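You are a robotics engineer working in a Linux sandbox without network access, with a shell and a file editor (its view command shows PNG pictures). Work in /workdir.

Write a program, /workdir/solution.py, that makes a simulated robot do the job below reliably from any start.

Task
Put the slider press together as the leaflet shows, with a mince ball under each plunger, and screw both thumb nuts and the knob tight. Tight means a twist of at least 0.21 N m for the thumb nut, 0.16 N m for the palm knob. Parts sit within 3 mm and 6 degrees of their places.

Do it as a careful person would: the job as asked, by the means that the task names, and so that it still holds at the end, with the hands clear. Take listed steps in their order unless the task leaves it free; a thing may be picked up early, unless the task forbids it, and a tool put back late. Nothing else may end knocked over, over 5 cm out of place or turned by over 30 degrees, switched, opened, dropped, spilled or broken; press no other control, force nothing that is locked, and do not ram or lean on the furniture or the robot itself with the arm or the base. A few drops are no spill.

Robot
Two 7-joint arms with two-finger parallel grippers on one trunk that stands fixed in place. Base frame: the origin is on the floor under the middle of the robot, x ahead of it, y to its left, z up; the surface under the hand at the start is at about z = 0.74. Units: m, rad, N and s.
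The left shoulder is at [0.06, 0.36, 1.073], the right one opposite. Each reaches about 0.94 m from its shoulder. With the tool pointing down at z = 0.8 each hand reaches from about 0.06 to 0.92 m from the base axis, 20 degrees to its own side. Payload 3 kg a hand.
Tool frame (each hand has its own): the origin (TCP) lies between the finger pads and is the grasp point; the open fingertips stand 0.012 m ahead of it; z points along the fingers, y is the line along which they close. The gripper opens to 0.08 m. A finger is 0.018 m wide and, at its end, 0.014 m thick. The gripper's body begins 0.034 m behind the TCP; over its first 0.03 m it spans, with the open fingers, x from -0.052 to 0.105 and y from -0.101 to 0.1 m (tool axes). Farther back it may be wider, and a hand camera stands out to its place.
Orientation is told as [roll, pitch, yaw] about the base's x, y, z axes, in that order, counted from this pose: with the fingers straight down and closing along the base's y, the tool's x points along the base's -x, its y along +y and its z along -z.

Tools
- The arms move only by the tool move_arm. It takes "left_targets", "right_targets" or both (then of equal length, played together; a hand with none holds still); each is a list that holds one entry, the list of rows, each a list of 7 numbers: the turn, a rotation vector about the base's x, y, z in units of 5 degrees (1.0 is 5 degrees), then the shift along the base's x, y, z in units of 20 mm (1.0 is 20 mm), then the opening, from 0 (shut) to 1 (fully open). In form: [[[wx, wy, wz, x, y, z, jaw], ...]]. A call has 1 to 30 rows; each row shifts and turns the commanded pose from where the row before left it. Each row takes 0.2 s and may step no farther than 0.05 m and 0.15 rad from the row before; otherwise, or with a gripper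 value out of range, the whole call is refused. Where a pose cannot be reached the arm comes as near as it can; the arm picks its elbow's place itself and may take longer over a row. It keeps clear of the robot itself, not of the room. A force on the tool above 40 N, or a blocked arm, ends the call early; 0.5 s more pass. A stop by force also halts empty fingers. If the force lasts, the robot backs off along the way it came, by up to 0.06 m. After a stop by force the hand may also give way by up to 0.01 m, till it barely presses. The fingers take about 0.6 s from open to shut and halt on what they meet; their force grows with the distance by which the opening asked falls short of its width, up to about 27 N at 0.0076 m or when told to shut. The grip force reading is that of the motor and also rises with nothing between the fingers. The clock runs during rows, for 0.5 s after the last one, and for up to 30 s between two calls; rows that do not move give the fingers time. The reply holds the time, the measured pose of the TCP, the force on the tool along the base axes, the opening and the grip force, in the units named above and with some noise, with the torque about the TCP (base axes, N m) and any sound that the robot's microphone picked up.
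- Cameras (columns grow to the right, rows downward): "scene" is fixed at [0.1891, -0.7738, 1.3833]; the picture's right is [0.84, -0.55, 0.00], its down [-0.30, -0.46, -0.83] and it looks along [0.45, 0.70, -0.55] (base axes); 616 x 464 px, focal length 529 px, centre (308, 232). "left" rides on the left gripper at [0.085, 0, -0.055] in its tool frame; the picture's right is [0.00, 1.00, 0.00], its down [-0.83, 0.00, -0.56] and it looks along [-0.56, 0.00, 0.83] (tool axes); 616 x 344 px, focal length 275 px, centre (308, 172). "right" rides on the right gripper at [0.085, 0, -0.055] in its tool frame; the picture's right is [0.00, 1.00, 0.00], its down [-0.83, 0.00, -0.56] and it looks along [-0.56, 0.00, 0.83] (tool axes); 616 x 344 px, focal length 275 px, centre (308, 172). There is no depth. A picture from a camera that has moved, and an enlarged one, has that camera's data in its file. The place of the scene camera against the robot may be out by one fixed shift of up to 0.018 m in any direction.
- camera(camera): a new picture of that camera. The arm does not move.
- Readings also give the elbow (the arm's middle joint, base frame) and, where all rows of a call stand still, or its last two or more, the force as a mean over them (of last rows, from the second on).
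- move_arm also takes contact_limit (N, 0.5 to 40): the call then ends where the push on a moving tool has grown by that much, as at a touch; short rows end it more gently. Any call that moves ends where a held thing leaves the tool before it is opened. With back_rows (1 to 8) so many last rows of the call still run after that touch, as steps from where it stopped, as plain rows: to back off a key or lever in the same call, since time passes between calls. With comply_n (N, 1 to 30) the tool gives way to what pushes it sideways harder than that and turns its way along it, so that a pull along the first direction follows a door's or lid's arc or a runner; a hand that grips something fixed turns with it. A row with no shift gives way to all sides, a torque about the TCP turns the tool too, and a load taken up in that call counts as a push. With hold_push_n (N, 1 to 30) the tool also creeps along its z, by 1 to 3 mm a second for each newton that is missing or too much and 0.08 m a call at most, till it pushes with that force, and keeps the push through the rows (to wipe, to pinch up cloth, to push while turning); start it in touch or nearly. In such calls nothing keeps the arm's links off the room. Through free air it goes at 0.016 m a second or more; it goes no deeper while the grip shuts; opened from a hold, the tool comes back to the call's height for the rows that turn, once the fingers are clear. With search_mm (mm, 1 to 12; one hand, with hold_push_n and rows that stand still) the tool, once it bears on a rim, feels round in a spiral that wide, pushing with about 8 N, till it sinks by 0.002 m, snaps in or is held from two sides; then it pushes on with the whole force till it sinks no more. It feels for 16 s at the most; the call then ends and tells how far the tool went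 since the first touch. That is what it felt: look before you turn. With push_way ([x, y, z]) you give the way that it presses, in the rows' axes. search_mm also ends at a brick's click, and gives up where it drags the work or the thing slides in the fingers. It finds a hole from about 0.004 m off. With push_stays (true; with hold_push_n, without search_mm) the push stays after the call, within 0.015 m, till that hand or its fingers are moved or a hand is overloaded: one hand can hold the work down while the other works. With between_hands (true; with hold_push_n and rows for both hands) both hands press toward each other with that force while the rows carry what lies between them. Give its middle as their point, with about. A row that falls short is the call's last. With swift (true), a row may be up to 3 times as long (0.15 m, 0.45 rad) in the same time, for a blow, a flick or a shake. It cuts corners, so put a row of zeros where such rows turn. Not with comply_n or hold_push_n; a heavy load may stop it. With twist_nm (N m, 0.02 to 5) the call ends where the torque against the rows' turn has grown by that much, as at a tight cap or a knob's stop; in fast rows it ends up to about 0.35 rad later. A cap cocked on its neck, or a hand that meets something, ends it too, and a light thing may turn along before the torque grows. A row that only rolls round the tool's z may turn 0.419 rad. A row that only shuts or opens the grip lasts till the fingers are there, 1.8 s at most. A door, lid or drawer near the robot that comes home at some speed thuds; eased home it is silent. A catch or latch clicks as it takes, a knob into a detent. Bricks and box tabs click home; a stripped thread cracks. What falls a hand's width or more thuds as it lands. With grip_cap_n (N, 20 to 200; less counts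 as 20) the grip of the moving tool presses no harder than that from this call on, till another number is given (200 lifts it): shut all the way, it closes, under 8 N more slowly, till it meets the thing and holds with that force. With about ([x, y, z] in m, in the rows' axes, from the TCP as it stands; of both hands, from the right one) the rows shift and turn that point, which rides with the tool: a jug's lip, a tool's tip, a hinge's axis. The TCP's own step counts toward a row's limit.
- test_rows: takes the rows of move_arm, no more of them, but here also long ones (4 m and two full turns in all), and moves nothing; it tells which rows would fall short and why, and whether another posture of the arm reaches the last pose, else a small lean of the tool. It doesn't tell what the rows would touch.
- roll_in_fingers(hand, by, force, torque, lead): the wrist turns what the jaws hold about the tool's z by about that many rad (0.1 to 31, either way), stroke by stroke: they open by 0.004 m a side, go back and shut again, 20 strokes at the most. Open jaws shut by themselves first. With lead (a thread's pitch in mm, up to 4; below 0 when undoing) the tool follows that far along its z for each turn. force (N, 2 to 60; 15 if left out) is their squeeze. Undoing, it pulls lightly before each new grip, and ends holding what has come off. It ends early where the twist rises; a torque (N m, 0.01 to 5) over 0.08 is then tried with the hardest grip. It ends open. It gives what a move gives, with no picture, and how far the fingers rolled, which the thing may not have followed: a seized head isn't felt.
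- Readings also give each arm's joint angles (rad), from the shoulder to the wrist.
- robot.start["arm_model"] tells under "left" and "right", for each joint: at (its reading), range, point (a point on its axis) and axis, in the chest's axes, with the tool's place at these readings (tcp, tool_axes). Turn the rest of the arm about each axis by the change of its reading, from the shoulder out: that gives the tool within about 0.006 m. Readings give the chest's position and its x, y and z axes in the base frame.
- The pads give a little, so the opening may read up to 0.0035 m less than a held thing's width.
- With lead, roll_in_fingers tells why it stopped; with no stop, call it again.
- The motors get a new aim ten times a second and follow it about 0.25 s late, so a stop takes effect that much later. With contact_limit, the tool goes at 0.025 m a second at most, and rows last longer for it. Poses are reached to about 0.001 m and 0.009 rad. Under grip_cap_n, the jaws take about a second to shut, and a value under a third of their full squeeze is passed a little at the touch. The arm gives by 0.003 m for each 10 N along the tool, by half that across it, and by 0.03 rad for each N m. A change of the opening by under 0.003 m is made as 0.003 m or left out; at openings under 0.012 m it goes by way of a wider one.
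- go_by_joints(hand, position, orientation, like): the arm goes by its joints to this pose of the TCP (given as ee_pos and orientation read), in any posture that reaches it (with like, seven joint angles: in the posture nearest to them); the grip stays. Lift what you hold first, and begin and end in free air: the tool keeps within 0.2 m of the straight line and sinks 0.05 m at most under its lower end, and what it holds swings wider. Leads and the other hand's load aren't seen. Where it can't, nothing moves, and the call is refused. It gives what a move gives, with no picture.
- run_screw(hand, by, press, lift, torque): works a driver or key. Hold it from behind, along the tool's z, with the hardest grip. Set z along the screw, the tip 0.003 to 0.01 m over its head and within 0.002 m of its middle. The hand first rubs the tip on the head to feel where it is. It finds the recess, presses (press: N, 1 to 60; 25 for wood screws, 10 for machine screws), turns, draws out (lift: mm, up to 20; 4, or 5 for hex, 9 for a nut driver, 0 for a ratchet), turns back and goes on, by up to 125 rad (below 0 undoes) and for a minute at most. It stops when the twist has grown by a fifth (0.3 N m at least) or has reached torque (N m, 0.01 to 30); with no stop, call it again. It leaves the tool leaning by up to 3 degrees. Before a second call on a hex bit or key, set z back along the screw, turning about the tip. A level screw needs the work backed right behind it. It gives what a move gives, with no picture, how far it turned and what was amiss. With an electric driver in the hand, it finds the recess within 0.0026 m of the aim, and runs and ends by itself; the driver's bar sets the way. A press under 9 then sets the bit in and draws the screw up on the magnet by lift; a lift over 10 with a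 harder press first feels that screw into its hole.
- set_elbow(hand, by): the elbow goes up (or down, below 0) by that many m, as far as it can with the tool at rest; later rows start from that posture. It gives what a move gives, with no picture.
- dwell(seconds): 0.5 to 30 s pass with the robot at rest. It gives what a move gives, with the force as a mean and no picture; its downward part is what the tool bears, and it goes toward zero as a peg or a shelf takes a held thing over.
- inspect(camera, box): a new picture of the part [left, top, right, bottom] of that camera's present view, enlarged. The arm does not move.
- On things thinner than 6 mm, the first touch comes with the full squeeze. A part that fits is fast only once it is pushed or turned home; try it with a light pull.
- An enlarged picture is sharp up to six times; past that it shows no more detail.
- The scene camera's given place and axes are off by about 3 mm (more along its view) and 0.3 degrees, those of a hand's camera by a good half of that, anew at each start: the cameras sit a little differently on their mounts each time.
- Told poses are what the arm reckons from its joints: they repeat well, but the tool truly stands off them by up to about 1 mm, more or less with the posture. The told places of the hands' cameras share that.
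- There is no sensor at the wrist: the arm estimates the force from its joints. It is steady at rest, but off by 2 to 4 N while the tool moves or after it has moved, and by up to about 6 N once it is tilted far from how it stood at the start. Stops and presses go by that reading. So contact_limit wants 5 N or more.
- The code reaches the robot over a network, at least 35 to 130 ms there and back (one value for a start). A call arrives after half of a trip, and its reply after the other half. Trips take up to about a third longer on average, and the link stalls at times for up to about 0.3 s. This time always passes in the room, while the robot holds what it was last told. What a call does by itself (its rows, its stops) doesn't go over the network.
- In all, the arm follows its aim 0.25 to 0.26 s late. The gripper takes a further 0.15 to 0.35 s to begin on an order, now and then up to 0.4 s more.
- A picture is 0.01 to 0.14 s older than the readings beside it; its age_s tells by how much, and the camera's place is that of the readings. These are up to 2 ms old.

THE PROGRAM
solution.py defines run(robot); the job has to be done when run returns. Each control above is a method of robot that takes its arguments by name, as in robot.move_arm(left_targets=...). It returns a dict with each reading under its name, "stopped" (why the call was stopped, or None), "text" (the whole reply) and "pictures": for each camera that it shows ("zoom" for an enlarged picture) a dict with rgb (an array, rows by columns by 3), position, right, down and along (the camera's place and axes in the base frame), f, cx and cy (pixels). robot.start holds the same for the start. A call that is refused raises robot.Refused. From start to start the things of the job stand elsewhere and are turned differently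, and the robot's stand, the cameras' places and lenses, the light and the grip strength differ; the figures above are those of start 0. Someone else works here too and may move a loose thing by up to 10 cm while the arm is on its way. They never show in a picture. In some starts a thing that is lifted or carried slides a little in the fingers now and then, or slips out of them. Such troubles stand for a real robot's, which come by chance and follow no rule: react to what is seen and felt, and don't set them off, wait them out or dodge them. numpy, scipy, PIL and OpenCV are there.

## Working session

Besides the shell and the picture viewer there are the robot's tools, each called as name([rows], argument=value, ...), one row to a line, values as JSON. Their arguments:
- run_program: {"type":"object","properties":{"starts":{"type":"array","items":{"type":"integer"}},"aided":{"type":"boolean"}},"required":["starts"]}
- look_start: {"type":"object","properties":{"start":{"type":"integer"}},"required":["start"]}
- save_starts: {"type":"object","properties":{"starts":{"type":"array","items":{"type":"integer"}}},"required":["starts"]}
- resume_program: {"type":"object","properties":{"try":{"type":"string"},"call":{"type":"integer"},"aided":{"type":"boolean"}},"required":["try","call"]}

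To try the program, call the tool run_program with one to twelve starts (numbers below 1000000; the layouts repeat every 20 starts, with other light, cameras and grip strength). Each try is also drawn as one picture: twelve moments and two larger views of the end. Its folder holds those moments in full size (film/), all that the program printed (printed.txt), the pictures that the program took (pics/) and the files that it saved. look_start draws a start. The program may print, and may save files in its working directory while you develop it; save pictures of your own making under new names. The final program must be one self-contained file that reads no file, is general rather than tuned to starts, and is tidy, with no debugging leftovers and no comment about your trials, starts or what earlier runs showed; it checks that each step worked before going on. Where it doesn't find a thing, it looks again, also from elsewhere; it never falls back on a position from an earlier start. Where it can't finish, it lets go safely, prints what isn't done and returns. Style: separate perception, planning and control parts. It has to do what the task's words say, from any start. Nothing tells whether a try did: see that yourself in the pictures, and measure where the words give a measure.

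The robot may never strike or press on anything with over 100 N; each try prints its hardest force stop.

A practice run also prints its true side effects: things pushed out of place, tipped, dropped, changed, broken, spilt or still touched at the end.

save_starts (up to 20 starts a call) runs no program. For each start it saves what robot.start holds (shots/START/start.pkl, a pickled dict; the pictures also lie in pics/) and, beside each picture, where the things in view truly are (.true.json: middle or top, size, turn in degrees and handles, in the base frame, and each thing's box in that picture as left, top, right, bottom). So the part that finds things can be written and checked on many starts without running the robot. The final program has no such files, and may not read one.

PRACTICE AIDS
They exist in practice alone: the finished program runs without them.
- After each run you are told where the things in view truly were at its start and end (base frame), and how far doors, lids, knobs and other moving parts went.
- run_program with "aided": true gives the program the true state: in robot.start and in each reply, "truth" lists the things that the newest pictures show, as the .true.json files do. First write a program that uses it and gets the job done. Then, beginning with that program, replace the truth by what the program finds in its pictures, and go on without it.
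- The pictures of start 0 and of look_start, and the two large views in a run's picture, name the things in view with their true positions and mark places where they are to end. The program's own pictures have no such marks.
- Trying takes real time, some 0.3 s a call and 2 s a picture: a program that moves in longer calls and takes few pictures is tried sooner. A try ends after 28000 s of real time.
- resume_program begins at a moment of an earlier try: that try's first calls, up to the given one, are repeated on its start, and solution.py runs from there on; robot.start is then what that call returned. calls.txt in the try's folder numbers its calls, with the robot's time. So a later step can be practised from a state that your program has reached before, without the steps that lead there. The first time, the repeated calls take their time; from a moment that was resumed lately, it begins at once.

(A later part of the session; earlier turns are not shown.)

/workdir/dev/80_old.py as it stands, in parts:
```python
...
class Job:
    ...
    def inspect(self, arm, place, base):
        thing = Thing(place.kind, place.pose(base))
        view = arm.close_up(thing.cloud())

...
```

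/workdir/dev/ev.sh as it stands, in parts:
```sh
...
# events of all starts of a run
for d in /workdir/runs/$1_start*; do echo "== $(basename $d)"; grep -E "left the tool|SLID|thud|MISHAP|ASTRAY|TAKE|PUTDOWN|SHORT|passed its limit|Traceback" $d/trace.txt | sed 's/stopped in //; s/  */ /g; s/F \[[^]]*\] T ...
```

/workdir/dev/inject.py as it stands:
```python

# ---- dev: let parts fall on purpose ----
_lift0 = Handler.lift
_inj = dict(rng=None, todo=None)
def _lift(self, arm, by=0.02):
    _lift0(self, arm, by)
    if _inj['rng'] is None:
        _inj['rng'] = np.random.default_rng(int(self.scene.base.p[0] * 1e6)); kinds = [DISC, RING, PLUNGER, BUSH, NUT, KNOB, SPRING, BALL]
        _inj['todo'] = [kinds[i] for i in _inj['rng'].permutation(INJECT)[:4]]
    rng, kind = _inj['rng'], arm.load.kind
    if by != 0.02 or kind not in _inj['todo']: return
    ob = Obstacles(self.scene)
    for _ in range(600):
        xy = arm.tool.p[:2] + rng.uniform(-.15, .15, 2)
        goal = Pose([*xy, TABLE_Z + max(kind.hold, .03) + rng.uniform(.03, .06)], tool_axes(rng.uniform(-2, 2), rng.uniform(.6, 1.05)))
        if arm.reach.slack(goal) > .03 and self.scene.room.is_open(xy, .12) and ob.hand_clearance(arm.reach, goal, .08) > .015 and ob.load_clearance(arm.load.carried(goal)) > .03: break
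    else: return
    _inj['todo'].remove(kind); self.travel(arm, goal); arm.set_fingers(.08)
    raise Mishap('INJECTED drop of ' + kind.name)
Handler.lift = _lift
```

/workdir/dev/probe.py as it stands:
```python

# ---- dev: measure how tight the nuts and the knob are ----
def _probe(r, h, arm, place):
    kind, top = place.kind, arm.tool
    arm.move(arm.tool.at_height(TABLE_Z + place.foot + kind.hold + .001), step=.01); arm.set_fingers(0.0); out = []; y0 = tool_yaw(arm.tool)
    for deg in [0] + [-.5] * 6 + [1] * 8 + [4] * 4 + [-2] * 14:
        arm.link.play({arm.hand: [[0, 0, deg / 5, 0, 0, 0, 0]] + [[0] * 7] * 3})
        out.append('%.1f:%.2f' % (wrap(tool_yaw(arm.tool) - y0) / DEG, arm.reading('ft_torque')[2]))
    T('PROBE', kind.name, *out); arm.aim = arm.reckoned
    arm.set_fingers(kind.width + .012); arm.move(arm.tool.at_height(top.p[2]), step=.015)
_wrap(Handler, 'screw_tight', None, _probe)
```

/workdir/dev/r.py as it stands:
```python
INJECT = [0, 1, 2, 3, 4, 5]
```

```bash
cd /workdir
grep -h PROBE runs/026_start{0,6}/trace.txt | cut -c1-420; for s in 0 6; do echo == $s; grep -E "MISHAP|STUD|best|PUTDOWN|left the tool|TAKE.*tilt([1-9][0-9])" runs/026_start$s/trace.txt | sed 's/stopped in //; s/  */ /g; s/F \[[^]]*\] Tz[-0-9.]* //; s/array//g; s/np.int64//' | cut -c1-130; done
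```

```text
[933 1420] PROBE thumb nut 0.0:-0.11 -0.2:0.06 -0.7:0.11 -1.3:0.16 -1.7:0.11 -2.3:0.17 -2.7:0.10 -2.6:-0.31 -1.9:-0.37 -0.8:-0.45 0.3:-0.57 1.2:-0.43 2.3:-0.37 3.2:-0.32 4.4:-0.21 8.3:-0.29 12.5:-0.40 16.5:-0.45 20.6:-0.23 19.0:-0.14 17.2:-0.06 15.1:-0.12 13.2:-0.03 11.2:0.00 9.3:0.10 7.4:0.14 5.5:0.06 3.2:0.09 1.6:0.22 -0.4:0.06 -2.5:0.17 -4.5:0.18 -6.4:0.14
[1138 1878] PROBE thumb nut 0.1:-0.15 -0.2:-0.13 -0.5:-0.07 -0.7:-0.02 -1.5:-0.09 -1.7:-0.13 -2.5:-0.02 -2.1:-0.40 -1.3:-0.37 -0.2:-0.29 0.6:-0.34 2.1:-0.35 2.9:-0.30 3.8:-0.30 4.8:-0.31 8.8:-0.22 13.1:-0.23 17.0:-0.30 21.0:-0.20 19.2:-0.11 17.4:-0.06 15.5:-0.04 13.2:-0.04 11.3:0.01 9.6:0.09 7.7:0.08 5.6:0.08 3.4:0.13 1.5:0.05 -0.6:0.02 -2.3:-0.07 -4.8:-0.19 -6.5:0.02
[1207 2137] PROBE palm knob 0.0:0.08 -0.1:0.34 -0.5:0.35 -1.0:0.35 -1.6:0.31 -2.1:0.37 -2.5:0.43 -2.4:-0.06 -1.6:-0.15 -0.5:-0.17 0.3:-0.22 1.4:-0.24 2.4:-0.22 3.5:-0.26 4.4:-0.17 8.7:-0.12 12.8:-0.03 16.7:0.01 20.7:-0.02 19.1:0.06 17.1:0.11 15.2:0.11 13.2:0.16 11.2:0.24 9.1:0.26 7.4:0.27 5.4:0.32 3.4:0.25 1.4:0.26 -0.8:0.17 -2.6:0.20 -4.5:0.25 -6.3:0.34
[880 1364] PROBE thumb nut 0.0:-0.24 -0.3:0.23 -0.5:0.34 -1.1:0.49 -1.3:0.13 -1.8:0.31 -2.4:0.52 -2.2:-0.20 -1.5:-0.26 -0.3:0.08 0.7:-0.13 1.7:-0.28 2.7:0.11 3.6:-0.04 5.0:-0.13 8.7:0.13 12.8:-0.25 16.8:-0.14 20.9:-0.08 19.5:0.07 17.2:0.22 15.5:0.15 13.3:0.59 11.5:0.35 9.3:0.26 7.6:0.21 5.4:0.18 3.6:0.28 1.8:0.22 -0.5:0.36 -2.5:0.51 -4.4:0.15 -6.3:0.45
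[945 1615] PROBE thumb nut 0.1:-0.43 0.1:-0.47 -0.3:0.01 -0.6:-0.24 -1.1:-0.23 -1.8:-0.16 -2.4:0.07 -2.1:-0.35 -1.3:-0.35 -0.2:-0.55 0.9:-0.51 2.0:-0.61 2.7:-0.32 3.8:-0.57 4.9:-0.26 8.7:-0.44 13.1:-0.44 17.2:-0.45 20.9:-0.20 19.5:0.10 17.6:0.15 15.4:0.09 13.8:0.17 11.6:0.23 9.9:0.35 7.7:0.28 5.8:0.44 3.6:0.47 1.8:0.25 -0.3:0.04 -2.2:0.27 -4.1:0.56 -6.2:0.47
[1143 2071] PROBE palm knob 0.0:0.12 -0.1:0.35 -0.6:0.41 -1.2:0.39 -1.7:0.40 -2.2:0.36 -2.7:0.21 -2.6:-0.22 -1.6:-0.25 -0.5:-0.25 0.5:-0.22 1.6:-0.34 2.5:-0.28 3.6:-0.17 4.2:-0.28 8.6:-0.14 12.8:-0.08 16.8:-0.02 20.9:0.04 19.2:0.11 17.2:0.05 15.2:0.11 13.2:0.10 11.2:-0.07 9.1:0.28 7.3:0.21 5.2:0.18 3.1:0.08 1.2:0.28 -0.6:0.22 -2.5:0.33 -4.6:0.10 -6.6:0.30
== 0
[118 175] PUTDOWN bar (([490., 270.]), 0)
[139 202] MISHAP INJECTED drop of mould ring
[162 227] STUDY ring [586. 216. 770.]
[171 245] best sup0.77 n948 tilt90
[171 245] STUDIED (([580.7, 213.1, 769. ]), 90, 'true-[0.3 1.9 1. ] tilt90')
[226 316] TAKE ring left [613. 206.6 768.9] yaw169 lean45 tilt90
[238 336] PUTDOWN ring (([570., 190.]), 0)
[248 354] STUDY ring [570. 190. 773.]
[269 380] best sup0.79 n1365 tilt0
[269 380] STUDIED (([570.7, 190.1, 770.8]), 0, 'true-[-0.7 0.9 2.2] tilt180')
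[359 497] move r [ 571.5 -451.5 35.1] gap39.4 gf17 row 4 (right hand): the held thing left the tool
[385 530] MISHAP INJECTED drop of plunger
[405 552] STUDY plunger [524.1 313.4 760.5]
[417 574] best sup0.29 n1103 tilt2
[417 574] best sup0.66 n1353 tilt19
[417 574] STUDIED (([528.2, 314.9, 766.3]), 19, 'true-[-0.2 1.1 0.7] tilt19')
[417 574] TAKE plunger left [521.4 314.5 746.9] yaw-5 lean19 tilt19
[591 813] MISHAP INJECTED drop of guide bush
[614 842] STUDY bush [479.4 276.5 750.5]
[623 857] best sup0.80 n913 tilt180
[623 857] STUDIED (([482. , 273.3, 748.9]), 180, 'true-[ -12. -535.3 1.1] tilt0')
[699 945] TAKE bush left [482. 273.3 759.4] yaw-15 lean50 tilt180
[713 966] PUTDOWN bush (([490., 270.]), (90))
[723 980] STUDY bush [490. 270. 754.]
[743 1002] best sup0.83 n931 tilt63
[743 1002] STUDIED (([479.1, 273.5, 750.3]), 63, 'true-[ 104.9 -497.5 118.7] tilt0')
[743 1002] TAKE bush left [469.7 272.7 745.6] yaw-175 lean20 tilt63
[754 1020] PUTDOWN bush (([470., 270.]), 0)
[768 1040] STUDY bush [470. 270. 750.5]
[777 1049] best sup0.83 n787 tilt2
[777 1049] STUDIED (([470.7, 271.2, 749.4]), 0, 'true-[ 113.3 -495.2 119.6] tilt0')
[836 1121] MISHAP INJECTED drop of thumb nut
[860 1147] STUDY nut [395.8 87.7 748.5]
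[875 1173] best sup0.74 n930 tilt179
[875 1173] STUDIED (([395.9, 88.6, 748.8]), 179, '')
[936 1422] TAKE nut left [395.9 88.5 757.3] yaw-38 lean25 tilt179
[955 1448] PUTDOWN nut (([390., 90.]), (90))
[967 1467] STUDY nut [390. 90. 756.2]
[997 1507] best sup0.76 n917 tilt91
[997 1507] STUDIED (([386.9, 89. , 755.9]), 91, '')
[997 1507] TAKE nut left [378.4 89. 756. ] yaw-180 lean30 tilt91
[1011 1535] PUTDOWN nut (([390., 90.]), (0))
[1020 1550] STUDY nut [390. 90. 748.5]
[1026 1557] MISHAP the left arm did not get where it was sent
[1064 1603] STUDY nut [390.7 87.1 748.5]
[1079 1629] best sup0.81 n822 tilt1
[1079 1629] STUDIED (([390.1, 88.4, 748.9]), 0, '')
== 6
[55 96] MISHAP INJECTED drop of lifter disc
[75 120] STUDY disc [725.8 148.9 746. ]
[84 139] best sup0.67 n1035 tilt1
[84 139] STUDIED (([726.2, 149.5, 743.6]), 0, 'true-[0.8 1.5 2.4] tilt180')
[142 212] MISHAP the lifter disc is not where it was
[165 238] STUDY disc [670.7 75.8 746. ]
[176 259] best sup0.66 n989 tilt180
[176 259] STUDIED (([671.3, 77.7, 746.3]), 180, 'true-[ 0.7 -0.7 -0.3] tilt180')
[176 259] TAKE disc left [671.3 77.7 752.3] yaw-135 lean25 tilt180
[186 288] PUTDOWN disc (([570., 290.]), (90))
[188 290] MISHAP the left arm cannot follow its way
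[189 292] PUTDOWN disc None
[196 303] STUDY disc [750. 150. 766.3]
[205 314] best sup0.17 n1067 tilt92
[205 314] best sup0.29 n880 tilt18
[205 314] STUDIED None
[205 314] MISHAP the lifter disc did not stay where it was put
[232 375] STUDY disc [725. 127.4 746. ]
[241 392] best sup0.79 n1035 tilt1
[241 392] STUDIED (([725.9, 128.2, 746. ]), 0, 'true-[1.1 1.8 0. ] tilt0')
[275 433] PUTDOWN bar (([430., 190.]), 0)
[296 459] MISHAP INJECTED drop of mould ring
[319 484] STUDY ring [628. 334. 770.]
[334 510] best sup0.58 n1049 tilt90
[334 510] STUDIED (([623.5, 325.2, 770. ]), 90, 'true-[ 0.5 1.8 -0. ] tilt90')
[381 571] TAKE ring left [603.2 299.2 769.8] yaw-128 lean30 tilt90
[390 584] PUTDOWN ring (([630., 330.]), 0)
[398 599] STUDY ring [630. 330. 773.]
[407 613] best sup0.71 n1393 tilt0
[407 613] STUDIED (([629.1, 328.7, 770.7]), 0, 'true-[0.9 2.3 2.3] tilt180')
[445 670] move r [ 360.3 -114.5 26.5] gap36.9 gf30 row 2 (right hand): the held thing left the tool
[471 708] move l [688.6 -4.5 28. ] gap37.0 gf30 row 4 (left hand): the held thing left the tool
[501 744] move r [ 533.7 -334.9 33.8] gap37.1 gf30 row 4 (right hand): the held thing left the tool
[702 978] MISHAP INJECTED drop of guide bush
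[724 1003] STUDY bush [451.8 316.4 750.5]
[733 1021] best sup0.79 n910 tilt63
[733 1021] STUDIED (([457. , 322.8, 750.7]), 63, 'true-[ -96. -114.8 -0.7] tilt0')
[760 1053] TAKE bush left [462.5 330.3 745.9] yaw53 lean20 tilt63
[779 1075] PUTDOWN bush (([450., 330.]), 0)
[787 1086] STUDY bush [450. 330. 750.5]
[796 1100] best sup0.74 n793 tilt2
[796 1100] STUDIED (([450.6, 329.4, 750.2]), 0, 'true-[ 118.4 -154.4 118.8] tilt0')
[963 1638] MISHAP INJECTED drop of palm knob
[985 1663] STUDY knob [ 421.5 -112.9 761.8]
[996 1686] best sup0.69 n609 tilt70
[996 1686] STUDIED (([ 424.9, -111.8, 759.5]), 70, '')
[996 1686] TAKE knob right [428. -91.6 752.1] yaw81 lean20 tilt70
[1011 1710] PUTDOWN knob (([ 430., -110.]), 0)
[1018 1720] STUDY knob [ 430. -110. 761.8]
[1037 1748] best sup0.86 n507 tilt0
[1037 1748] STUDIED (([ 428.6, -115.3, 761.4]), 0, '')
[1061 1788] MISHAP the palm knob did not come up with the hand
[1082 1813] STUDY knob [576. 42. 880.]
[1095 1838] best sup0.83 n418 tilt1
[1095 1838] STUDIED (([569.2, 38. , 899.2]), 0, '')
```

```bash
cd /workdir; grep -E "roll" runs/024_start7/trace.txt | sed 's/stopped in //; s/  */ /g' | cut -c1-170; grep -n "roll_in" runs/024_start7/calls.txt | cut -c1-160; cat > solution.py <<'EOF'
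import numpy as np
H='right'
def run(robot):
    def tq(n=6):
        v=[robot.dwell(seconds=0.5)[H+'_ft_torque'][2] for _ in range(n)]; return np.mean(v),np.std(v)
    def nut():
        r=robot.inspect(camera=H,box=[250,120,366,220]); t=[t for t in r.get('truth',[]) if 'nut' in t['name']]
        return [(x.get('turn'),round(x['centre'][2],4)) for x in t] or r.get('truth')
    def step(deg,jaw):
        n=max(1,int(abs(deg)//2)); r=robot.move_arm(**{H+'_targets':[[[0,0,deg/5/n,0,0,0,jaw]]*n]})
        heard=[l for l in r['text'].split('\n') if l.startswith('heard')]
        m,s=tq(); print('jaw%.1f yaw %.1f T %.2f±%.2f gap %.1f gf %.0f'%(jaw,np.degrees(r[H+'_orientation'][2]),m,s,r[H+'_finger_gap']*1e3,r[H+'_grasp_force']),nut(),r['stopped'] or '',*heard)
    for d in (2,-2,-6,-6,-6,2,18,-2): step(d,.6)
    step(0,0)
    for d in (-2,-2,-4,-4,-6,-6,-6,-10,-10,2,2,6,10,10,10,10,10,10,-2,-8): step(d,0)
EOF
```

```text
[572 733] roll l [ 564.7 -207.7 159.1] F [ 0.7 0.3 -0.2] Tz-0.10 gap48.5 gf0 fingers rolled: 19.373 strokes: 7
[573 798] roll l [ 564.5 -207.4 156.4] F [0.7 0. 0.2] Tz0.01 gap48.5 gf0 fingers rolled: 15.708 strokes: 6
[574 824] roll l [ 564.5 -207.8 155.6] F [ 1.2 -0.2 0.9] Tz-0.02 gap48.6 gf0 the twist at the wrist rose to the torque asked for fingers rolled: 2.356 strokes: 3
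[599 917] roll l [600.5 60.1 160.4] F [-0.1 0.3 1.4] Tz-0.16 gap47.6 gf0 fingers rolled: 19.548 strokes: 7
[600 981] roll l [600.4 59.6 158.3] F [-0.4 0. -0.7] Tz-0.01 gap47.6 gf0 fingers rolled: 15.708 strokes: 6
[601 1006] roll l [599.7 59.9 157.9] F [-0.2 -0.6 1.2] Tz-0.01 gap47.6 gf0 the twist at the wrist rose to the torque asked for fingers rolled: 2.356 strokes: 3
[632 1113] roll r [582.7 -73. 163.9] F [2.9 1.2 0.2] Tz0.04 gap64.4 gf0 fingers rolled: 17.977 strokes: 7
[633 1177] roll r [582.7 -73.8 161.2] F [ 1.5 -0.1 -2.8] Tz0.08 gap64.4 gf0 fingers rolled: 15.708 strokes: 6
[634 1212] roll r [582.9 -73.5 160.9] F [ 2.5 0.8 -1. ] Tz-0.16 gap64.3 gf0 the twist at the wrist rose to the torque asked for fingers rolled: 3.211 strokes: 4
572:572 733.2 s roll_in_fingers
573:573 797.5 s roll_in_fingers
574:574 823.6 s roll_in_fingers
599:599 917.0 s roll_in_fingers
600:600 981.1 s roll_in_fingers
601:601 1006.3 s roll_in_fingers
632:632 1112.6 s roll_in_fingers
633:633 1177.2 s roll_in_fingers
634:634 1212.4 s roll_in_fingers
```

```bash
cd /workdir; sed -i "s/^H='right'/H='left'/" solution.py
```

```text
(no output)
```

resume_program(try="024_start7", call=574, aided=true)

```text
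start 7: the program ran to its end; ended at 1040 s after 232 calls; force stops 0; side effects: sp nut1 is still touched; picture: runs/027_start7/film.png
truly, at the start (base frame, m): press base middle [0.583, -0.074, 0.817], turned -97.0 degrees; lifter disc middle [0.436, 0.179, 0.746], turned -136.0 degrees; mould ring middle [0.744, 0.139, 0.773], turned -165.0 degrees; mince ball middle [0.684, -0.462, 0.76], turned -44.0 degrees; plunger middle [0.369, -0.083, 0.761], turned -176.0 degrees; lifter disc middle [0.623, 0.193, 0.746], turned -3.0 degrees; mould ring middle [0.748, -0.062, 0.773], turned -77.0 degrees; mince ball middle [0.468, -0.382, 0.765], turned -132.0 degrees; plunger middle [0.385, 0.288, 0.761], turned 81.0 degrees; lifter disc middle [0.467, 0.368, 0.746], turned 152.0 degrees; mould ring middle [0.603, 0.283, 0.773], turned 20.0 degrees; mince ball middle [0.375, -0.322, 0.76], turned 174.0 degrees; plunger middle [0.577, 0.437, 0.761], turned -5.0 degrees; press bar middle [0.472, -0.057, 0.753], turned -90.0 degrees; press spring middle [0.584, -0.354, 0.763], turned -91.0 degrees; guide bush middle [0.372, 0.006, 0.75], turned 25.0 degrees
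truly, at the end (base frame, m): press base middle [0.583, -0.073, 0.817], turned -98.0 degrees; lifter disc middle [0.573, -0.153, 0.764], turned -173.0 degrees; mould ring middle [0.593, 0.006, 0.791], turned 143.0 degrees; plunger middle [0.573, -0.152, 0.831], turned -169.0 degrees; lifter disc middle [0.583, -0.073, 0.764], turned -26.0 degrees; mould ring middle [0.572, -0.152, 0.791], turned -47.0 degrees; plunger middle [0.593, 0.006, 0.831], turned 29.0 degrees; lifter disc middle [0.593, 0.006, 0.764], turned 84.0 degrees; mould ring middle [0.582, -0.073, 0.791], turned -10.0 degrees; plunger middle [0.582, -0.073, 0.831], turned -49.0 degrees; press bar middle [0.583, -0.073, 0.869], turned -98.0 degrees; guide bush middle [0.565, -0.207, 0.868], turned -3.0 degrees; press spring middle [0.565, -0.208, 0.807], turned -97.0 degrees; guide bush middle [0.601, 0.06, 0.868], turned -32.0 degrees; thumb nut middle [0.51, 0.135, 0.748], turned -172.0 degrees; thumb nut middle [0.565, -0.207, 0.887], turned -22.0 degrees
0, 'foot_top_z': [0.758, 0.856]}, {'name': 'guide bush', 'centre': [0.565, -0.207, 0.868], 'size': [0.028, 0.028, 0.021], 'yaw': -3.0, 'tilt': 0, 'foot_top_z': [0.858, 0.879]}] 
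jaw0.0 yaw 173.8 T -0.09±0.01 gap 30.4 gf 24 [{'name': 'press base', 'centre': [0.583, -0.073, 0.817], 'size': [0.32, 0.1, 0.155], 'yaw': -98.0, 'tilt': 0, 'foot_top_z': [0.74, 0.895]}, {'name': 'lifter disc', 'centre': [0.573, -0.153, 0.764], 'size': [0.053, 0.053, 0.012], 'yaw': -173.0, 'tilt': 0, 'foot_top_z': [0.758, 0.77]}, {'name': 'mould ring', 'centre': [0.593, 0.006, 0.791], 'size': [0.06, 0.06, 0.066], 'yaw': 143.0, 'tilt': 0, 'foot_top_z': [0.758, 0.824]}, {'name': 'mince ball', 'centre': [0.572, -0.153, 0.79], 'size': [0.041, 0.041, 0.041], 'yaw': 16.0, 'tilt': 0, 'foot_top_z': [0.77, 0.811]}, {'name': 'plunger', 'centre': [0.573, -0.152, 0.831], 'size': [0.052, 0.052, 0.041], 'yaw': -169.0, 'tilt': 0, 'foot_top_z': [0.811, 0.852]}, {'name': 'lifter disc', 'centre': [0.583, -0.073, 0.764], 'size': [0.053, 0.053, 0.012], 'yaw': -26.0, 'tilt': 0, 'foot_top_z': [0.758, 0.77]}, {'name': 'mould ring', 'centre': [0.572, -0.152, 0.791], 'size': [0.06, 0.06, 0.066], 'yaw': -47.0, 'tilt': 0, 'foot_top_z': [0.758, 0.824]}, {'name': 'mince ball', 'centre': [0.594, 0.005, 0.79], 'size': [0.041, 0.041, 0.041], 'yaw': -87.0, 'tilt': 0, 'foot_top_z': [0.77, 0.811]}, {'name': 'plunger', 'centre': [0.593, 0.006, 0.831], 'size': [0.052, 0.052, 0.041], 'yaw': 29.0, 'tilt': 0, 'foot_top_z': [0.811, 0.852]}, {'name': 'lifter disc', 'centre': [0.593, 0.006, 0.764], 'size': [0.053, 0.053, 0.012], 'yaw': 84.0, 'tilt': 0, 'foot_top_z': [0.758, 0.77]}, {'name': 'mould ring', 'centre': [0.582, -0.073, 0.791], 'size': [0.06, 0.06, 0.066], 'yaw': -10.0, 'tilt': 0, 'foot_top_z': [0.758, 0.824]}, {'name': 'mince ball', 'centre': [0.581, -0.074, 0.79], 'size': [0.041, 0.041, 0.041], 'yaw': -163.0, 'tilt': 0, 'foot_top_z': [0.77, 0.811]}, {'name': 'plunger', 'centre': [0.582, -0.073, 0.831],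 'size': [0.052, 0.052, 0.041], 'yaw': -49.0, 'tilt': 0, 'foot_top_z': [0.811, 0.852]}, {'name': 'press bar', 'centre': [0.583, -0.073, 0.869], 'size': [0.31, 0.036, 0.026], 'yaw': -98.0, 'tilt': 0, 'foot_top_z': [0.856, 0.882]}, {'name': 'press spring', 'centre': [0.603, 0.06, 0.807], 'size': [0.025, 0.025, 0.098], 'yaw': 180.0, 'tilt': 180, 'foot_top_z': [0.758, 0.856]}, {'name': 'guide bush', 'centre': [0.565, -0.207, 0.868], 'size': [0.028, 0.028, 0.021], 'yaw': -3.0, 'tilt': 0, 'foot_top_z': [0.858, 0.879]}]
```

```bash
cd /workdir; sed 's/\[{.*}\]//' runs/027_start7/printed.txt | cut -c1-100
```

```text
jaw0.6 yaw 165.6 T -0.00±0.00 gap 48.6 gf 0  
jaw0.6 yaw 163.7 T -0.06±0.01 gap 48.6 gf 0  
jaw0.6 yaw 157.7 T -0.10±0.00 gap 48.6 gf 0  
jaw0.6 yaw 151.6 T -0.07±0.01 gap 48.6 gf 0  
jaw0.6 yaw 145.5 T -0.04±0.00 gap 48.6 gf 0  
jaw0.6 yaw 147.5 T -0.12±0.00 gap 48.6 gf 0  
jaw0.6 yaw 165.8 T -0.13±0.00 gap 48.6 gf 0  
jaw0.6 yaw 163.8 T -0.09±0.00 gap 48.6 gf 0  
jaw0.0 yaw 163.8 T -0.10±0.04 gap 30.4 gf 23  
jaw0.0 yaw 162.4 T 0.08±0.08 gap 30.4 gf 23  
jaw0.0 yaw 160.4 T 0.19±0.08 gap 30.4 gf 23  
jaw0.0 yaw 156.6 T 0.03±0.08 gap 30.4 gf 23  
jaw0.0 yaw 152.6 T 0.10±0.14 gap 30.4 gf 23  
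jaw0.0 yaw 146.5 T 0.15±0.10 gap 30.9 gf 22  
jaw0.0 yaw 140.0 T 0.14±0.07 gap 31.3 gf 23  
jaw0.0 yaw 134.0 T -0.16±0.11 gap 31.3 gf 23  
jaw0.0 yaw 123.9 T -0.15±0.11 gap 30.6 gf 23  
jaw0.0 yaw 114.5 T 0.18±0.11 gap 30.9 gf 23  
jaw0.0 yaw 115.1 T -0.02±0.06 gap 30.9 gf 23  
jaw0.0 yaw 117.4 T 0.17±0.05 gap 30.8 gf 23  
jaw0.0 yaw 122.7 T -0.21±0.10 gap 30.4 gf 23  
jaw0.0 yaw 133.3 T -0.22±0.10 gap 30.4 gf 23  
jaw0.0 yaw 143.3 T -0.22±0.10 gap 30.4 gf 23  
jaw0.0 yaw 153.5 T -0.06±0.05 gap 30.4 gf 23  
jaw0.0 yaw 163.6 T -0.08±0.02 gap 30.4 gf 23  
jaw0.0 yaw 173.7 T -0.18±0.01 gap 30.4 gf 23  
jaw0.0 yaw -176.5 T -0.23±0.01 gap 30.4 gf 23  
jaw0.0 yaw -178.3 T -0.02±0.01 gap 30.4 gf 23  
jaw0.0 yaw 173.8 T -0.09±0.01 gap 30.4 gf 24  
```

```bash
cd /workdir; cat > dev/e13.py <<'EOF'
import numpy as np
def run(robot):
    sc=robot.camera(camera='scene')['pictures']['scene']
    P=np.array(robot.start[H+'_ee_pos'])-[0,0,.008]-sc['position']; z=P@sc['along']; u,v=sc['cx']+sc['f']*(P@sc['right'])/z, sc['cy']+sc['f']*(P@sc['down'])/z
    def nut():
        for cam,box in (('scene',[int(u-14),int(v-12),int(u+14),int(v+9)]),(H,[285,150,331,176])):
            r=robot.inspect(camera=cam,box=box); t=[t for t in r.get('truth',[]) if NAME in t['name']]
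            if t: return [(x['yaw'],x['centre'][2]) for x in t],[x['yaw'] for x in r['truth'] if 'base' in x['name']]
    def show(tag,r):
        print(tag,'yaw %.0f z %.1f gap %.1f gf %.0f'%(np.degrees(r[H+'_orientation'][2]),r[H+'_ee_pos'][2]*1e3-740,r[H+'_finger_gap']*1e3,r[H+'_grasp_force']),nut(),(r['stopped'] or '')[:60],*[l for l in r['text'].split('\n') if l.startswith(('heard','fingers','strokes'))])
    def step(deg,jaw,rate=2,**k):
        n=max(1,int(abs(deg)//rate)); show('step %d %s'%(deg,k),robot.move_arm(**{H+'_targets':[[[0,0,deg/5/n,0,0,0,jaw]]*n]},**k))
    def roll(t,by=3): show('roll %.2f'%t,robot.roll_in_fingers(hand=H,by=by,force=15,torque=t,lead=1.25))
    def loosen(): step(0,0); step(60,0,4); step(0,OPEN); step(-60,OPEN,8)
    print(nut())
    for t in TORQUES: loosen(); roll(t)
    loosen(); step(0,0)
    for t in (.08,.16,.24,.32,.4): step(20,0,4); step(-40,0,1.5,twist_nm=t)
    step(-30,0); step(-30,0); step(0,OPEN)
EOF
(echo "H,NAME,OPEN,TORQUES='left','nut',.6,(.1,.2,.32,.45,.6)"; cat dev/e13.py) > solution.py
```

```text
(no output)
```

resume_program(try="024_start7", call=574, aided=true)

```text
start 7: the program ran to its end; ended at 1023 s after 88 calls; force stops 0; side effects: none; picture: runs/028_start7/film.png
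truly, at the start (base frame, m): press base middle [0.583, -0.074, 0.817], turned -97.0 degrees; lifter disc middle [0.436, 0.179, 0.746], turned -136.0 degrees; mould ring middle [0.744, 0.139, 0.773], turned -165.0 degrees; mince ball middle [0.684, -0.462, 0.76], turned -44.0 degrees; plunger middle [0.369, -0.083, 0.761], turned -176.0 degrees; lifter disc middle [0.623, 0.193, 0.746], turned -3.0 degrees; mould ring middle [0.748, -0.062, 0.773], turned -77.0 degrees; mince ball middle [0.468, -0.382, 0.765], turned -132.0 degrees; plunger middle [0.385, 0.288, 0.761], turned 81.0 degrees; lifter disc middle [0.467, 0.368, 0.746], turned 152.0 degrees; mould ring middle [0.603, 0.283, 0.773], turned 20.0 degrees; mince ball middle [0.375, -0.322, 0.76], turned 174.0 degrees; plunger middle [0.577, 0.437, 0.761], turned -5.0 degrees; press bar middle [0.472, -0.057, 0.753], turned -90.0 degrees; press spring middle [0.584, -0.354, 0.763], turned -91.0 degrees; guide bush middle [0.372, 0.006, 0.75], turned 25.0 degrees
truly, at the end (base frame, m): press base middle [0.582, -0.073, 0.817], turned -98.0 degrees; mould ring middle [0.593, 0.006, 0.791], turned 143.0 degrees; plunger middle [0.572, -0.151, 0.831], turned -169.0 degrees; mould ring middle [0.571, -0.152, 0.791], turned -47.0 degrees; plunger middle [0.593, 0.006, 0.831], turned 29.0 degrees; mould ring middle [0.582, -0.073, 0.791], turned -10.0 degrees; press bar middle [0.582, -0.073, 0.869], turned -98.0 degrees; guide bush middle [0.564, -0.207, 0.868], turned -3.0 degrees; press spring middle [0.564, -0.208, 0.807], turned -97.0 degrees; thumb nut middle [0.51, 0.135, 0.748], turned -172.0 degrees; thumb nut middle [0.564, -0.207, 0.887], turned -73.0 degrees; palm knob middle [0.751, -0.207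, 0.761], turned -22.0 degrees; mince plate middle [0.515, -0.35, 0.747], turned 90.0 degrees; peg holder middle [0.665, -0.33, 0.758], turned -90.0 degrees; leaflet middle [0.922, -0.105, 0.873], turned -90.0 degrees
.748), (-70.0, 0.887)], [-98.0]) the twist at the wrist rose to the torque asked for fingers rolled: 2.304 strokes: 4
step 0 {} yaw -160 z 155.3 gap 31.3 gf 23 ([(-172.0, 0.748), (-70.0, 0.887)], [-98.0]) 
step 60 {} yaw -100 z 155.6 gap 30.4 gf 23 ([(-172.0, 0.748), (-25.0, 0.887)], [-98.0]) 
step 0 {} yaw -100 z 155.6 gap 47.4 gf 0 ([(-172.0, 0.748), (-25.0, 0.887)], [-98.0]) 
step -60 {} yaw -160 z 156.0 gap 47.4 gf 0 ([(-172.0, 0.748), (-25.0, 0.887)], [-98.0]) 
roll 0.60 yaw -156 z 156.4 gap 47.3 gf 0 ([(-172.0, 0.748), (-72.0, 0.887)], [-98.0]) it turns too hard, or the strokes slip, at about 0.44 N m fingers rolled: 1.833 strokes: 4
step 0 {} yaw -156 z 156.4 gap 31.1 gf 23 ([(-172.0, 0.748), (-72.0, 0.887)], [-98.0]) 
step 60 {} yaw -96 z 156.5 gap 30.4 gf 22 ([(-172.0, 0.748), (-23.0, 0.887)], [-98.0]) 
step 0 {} yaw -96 z 156.4 gap 47.4 gf 0 ([(-172.0, 0.748), (-23.0, 0.887)], [-98.0]) 
step -60 {} yaw -156 z 156.3 gap 47.4 gf 0 ([(-172.0, 0.748), (-23.0, 0.887)], [-98.0]) 
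step 0 {} yaw -156 z 156.3 gap 30.4 gf 23 ([(-172.0, 0.748), (-23.0, 0.887)], [-98.0]) 
step 20 {} yaw -136 z 156.3 gap 30.4 gf 23 ([(-172.0, 0.748), (-3.0, 0.888)], [-98.0]) 
step -40 {'twist_nm': 0.08} yaw -137 z 156.3 gap 30.4 gf 23 ([(-172.0, 0.748), (-4.0, 0.888)], [-98.0]) stopped in row 3 (left hand): the torque grew by the amount 
step 20 {} yaw -117 z 156.4 gap 30.4 gf 23 ([(-172.0, 0.748), (16.0, 0.888)], [-98.0]) 
step -40 {'twist_nm': 0.16} yaw -157 z 156.3 gap 30.4 gf 23 ([(-172.0, 0.748), (-24.0, 0.887)], [-98.0]) 
step 20 {} yaw -137 z 156.3 gap 30.4 gf 23 ([(-172.0, 0.748), (-4.0, 0.888)], [-98.0]) 
step -40 {'twist_nm': 0.24} yaw -177 z 156.2 gap 30.4 gf 23 ([(-172.0, 0.748), (-42.0, 0.887)], [-98.0]) 
step 20 {} yaw -158 z 156.2 gap 30.4 gf 23 ([(-172.0, 0.748), (-22.0, 0.887)], [-98.0]) 
step -40 {'twist_nm': 0.32} yaw -179 z 156.2 gap 30.4 gf 23 ([(-172.0, 0.748), (-43.0, 0.887)], [-98.0]) stopped in row 15 (left hand): the torque grew by the amount
step 20 {} yaw -158 z 156.2 gap 30.4 gf 23 ([(-172.0, 0.748), (-23.0, 0.887)], [-98.0]) 
step -40 {'twist_nm': 0.4} yaw 164 z 156.1 gap 30.4 gf 23 ([(-172.0, 0.748), (-61.0, 0.887)], [-98.0]) stopped in row 26 (left hand): the torque grew by the amount
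step -30 {} yaw 135 z 156.1 gap 31.3 gf 23 ([(-172.0, 0.748), (-73.0, 0.887)], [-98.0]) 
step -30 {} yaw 105 z 156.1 gap 31.3 gf 23 ([(-172.0, 0.748), (-73.0, 0.887)], [-98.0]) 
step 0 {} yaw 105 z 156.2 gap 48.3 gf 0 ([(-172.0, 0.748), (-73.0, 0.887)], [-98.0])
```

```bash
cd /workdir && ls src dev | head -100 && wc -l src/*.py && head -30 runs/028_start7/printed.txt | cut -c1-400
```

```text
dev:
80_old.py
_sol.py
build.sh
col.py
d2.py
dims1.py
dr.py
e1.py
e10.py
e11.py
e12.py
e13.py
e2.py
e3.py
e4.py
e5.py
e6.py
e7.py
e8.py
e9.py
ed.py
ev.sh
fits.py
h1.py
id1.py
id2.py
ik1.py
ik2.py
inject.py
lib.py
map.py
mkr.py
p1.py
p2.py
p3.py
p4.py
pl1.py
pl2.py
probe.py
r.py
rc.py
resume.py
scene_0.pkl
scene_1.pkl
scene_10.pkl
scene_11.pkl
scene_2.pkl
scene_3.pkl
scene_4.pkl
scene_5.pkl
scene_6.pkl
scene_7.pkl
scene_8.pkl
scene_9.pkl
sheet.py
src_ctx2
src_old_006
st1.py
sv1.py
sv2.py
t.py
t1.py
tr.sh
trace.py
w1.py
xlib.py

src:
10_head.py
20_shapes.py
30_parts.py
40_edges.py
50_survey.py
55_finding.py
58_measuring.py
59_strays.py
60_planning.py
62_choosing.py
70_control.py
75_looking.py
80_handling.py
90_job.py
   106 src/10_head.py
   222 src/20_shapes.py
   128 src/30_parts.py
   239 src/40_edges.py
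   133 src/50_survey.py
   158 src/55_finding.py
   131 src/58_measuring.py
    95 src/59_strays.py
   279 src/60_planning.py
   308 src/62_choosing.py
   222 src/70_control.py
    63 src/75_looking.py
   303 src/80_handling.py
    90 src/90_job.py
  2477 total
([(-172.0, 0.748), (-61.0, 0.887)], [-98.0])
step 0 {} yaw 164 z 155.5 gap 30.4 gf 24 ([(-172.0, 0.748), (-61.0, 0.887)], [-98.0]) 
step 60 {} yaw -136 z 155.6 gap 30.4 gf 23 ([(-172.0, 0.748), (-2.0, 0.888)], [-98.0]) 
step 0 {} yaw -136 z 155.6 gap 47.4 gf 0 ([(-172.0, 0.748), (-2.0, 0.888)], [-98.0]) 
step -60 {} yaw 164 z 155.7 gap 47.4 gf 0 ([(-172.0, 0.748), (-2.0, 0.888)], [-98.0]) 
roll 0.10 yaw -174 z 155.2 gap 47.6 gf 0 ([(-172.0, 0.748), (-38.0, 0.887)], [-98.0]) the twist at the wrist rose to the torque asked for fingers rolled: 0.489 strokes: 2
step 0 {} yaw -174 z 155.2 gap 30.4 gf 23 ([(-172.0, 0.748), (-38.0, 0.887)], [-98.0]) 
step 60 {} yaw -114 z 155.4 gap 30.4 gf 23 ([(-172.0, 0.748), (22.0, 0.888)], [-98.0]) 
step 0 {} yaw -114 z 155.4 gap 47.4 gf 0 ([(-172.0, 0.748), (22.0, 0.888)], [-98.0]) 
step -60 {} yaw -175 z 155.3 gap 47.4 gf 0 ([(-172.0, 0.748), (22.0, 0.888)], [-98.0]) 
roll 0.20 yaw -136 z 155.0 gap 47.6 gf 0 ([(-172.0, 0.748), (-60.0, 0.887)], [-98.0]) the twist at the wrist rose to the torque asked for fingers rolled: 1.117 strokes: 3
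step 0 {} yaw -136 z 155.0 gap 30.4 gf 23 ([(-172.0, 0.748), (-60.0, 0.887)], [-98.0]) 
step 60 {} yaw -75 z 155.1 gap 30.4 gf 23 ([(-172.0, 0.748), (0.0, 0.888)], [-98.0]) 
step 0 {} yaw -75 z 155.1 gap 47.4 gf 0 ([(-172.0, 0.748), (0.0, 0.888)], [-98.0]) 
step -60 {} yaw -136 z 154.5 gap 47.4 gf 0 ([(-172.0, 0.748), (0.0, 0.888)], [-98.0]) 
roll 0.32 yaw -137 z 154.8 gap 47.6 gf 0 ([(-172.0, 0.748), (-62.0, 0.887)], [-98.0]) the twist at the wrist rose to the torque asked for fingers rolled: 0.733 strokes: 2
step 0 {} yaw -137 z 154.8 gap 30.4 gf 23 ([(-172.0, 0.748), (-62.0, 0.887)], [-98.0]) 
step 60 {} yaw -77 z 154.9 gap 30.4 gf 24 ([(-172.0, 0.748), (-2.0, 0.888)], [-98.0]) 
step 0 {} yaw -77 z 154.9 gap 47.4 gf 0 ([(-172.0, 0.748), (-2.0, 0.888)], [-98.0]) 
step -60 {} yaw -137 z 154.7 gap 47.4 gf 0 ([(-172.0, 0.748), (-2.0, 0.888)], [-98.0]) 
roll 0.45 yaw -160 z 155.3 gap 47.3 gf 0 ([(-172.0, 0.748), (-70.0, 0.887)], [-98.0]) the twist at the wrist rose to the torque asked for fingers rolled: 2.304 strokes: 4
step 0 {} yaw -160 z 155.3 gap 31.3 gf 23 ([(-172.0, 0.748), (-70.0, 0.887)], [-98.0]) 
step 60 {} yaw -100 z 155.6 gap 30.4 gf 23 ([(-172.0, 0.748), (-25.0, 0.887)], [-98.0]) 
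step 0 {} yaw -100 z 155.6 gap 47.4 gf 0 ([(-172.0, 0.748), (-25.0, 0.887)], [-98.0]) 
step -60 {} yaw -160 z 156.0 gap 47.4 gf 0 ([(-172.0, 0.748), (-25.0, 0.887)], [-98.0]) 
roll 0.60 yaw -156 z 156.4 gap 47.3 gf 0 ([(-172.0, 0.748), (-72.0, 0.887)], [-98.0]) it turns too hard, or the strokes slip, at about 0.44 N m fingers rolled: 1.833 strokes: 4
step 0 {} yaw -156 z 156.4 gap 31.1 gf 23 ([(-172.0, 0.748), (-72.0, 0.887)], [-98.0]) 
step 60 {} yaw -96 z 156.5 gap 30.4 gf 22 ([(-172.0, 0.748), (-23.0, 0.887)], [-98.0]) 
step 0 {} yaw -96 z 156.4 gap 47.4 gf 0 ([(-172.0, 0.748), (-23.0, 0.887)], [-98.0]) 
step -60 {} yaw -156 z 156.3 gap 47.4 gf 0 ([(-172.0, 0.748), (-23.0, 0.887)], [-98.0]) 
```

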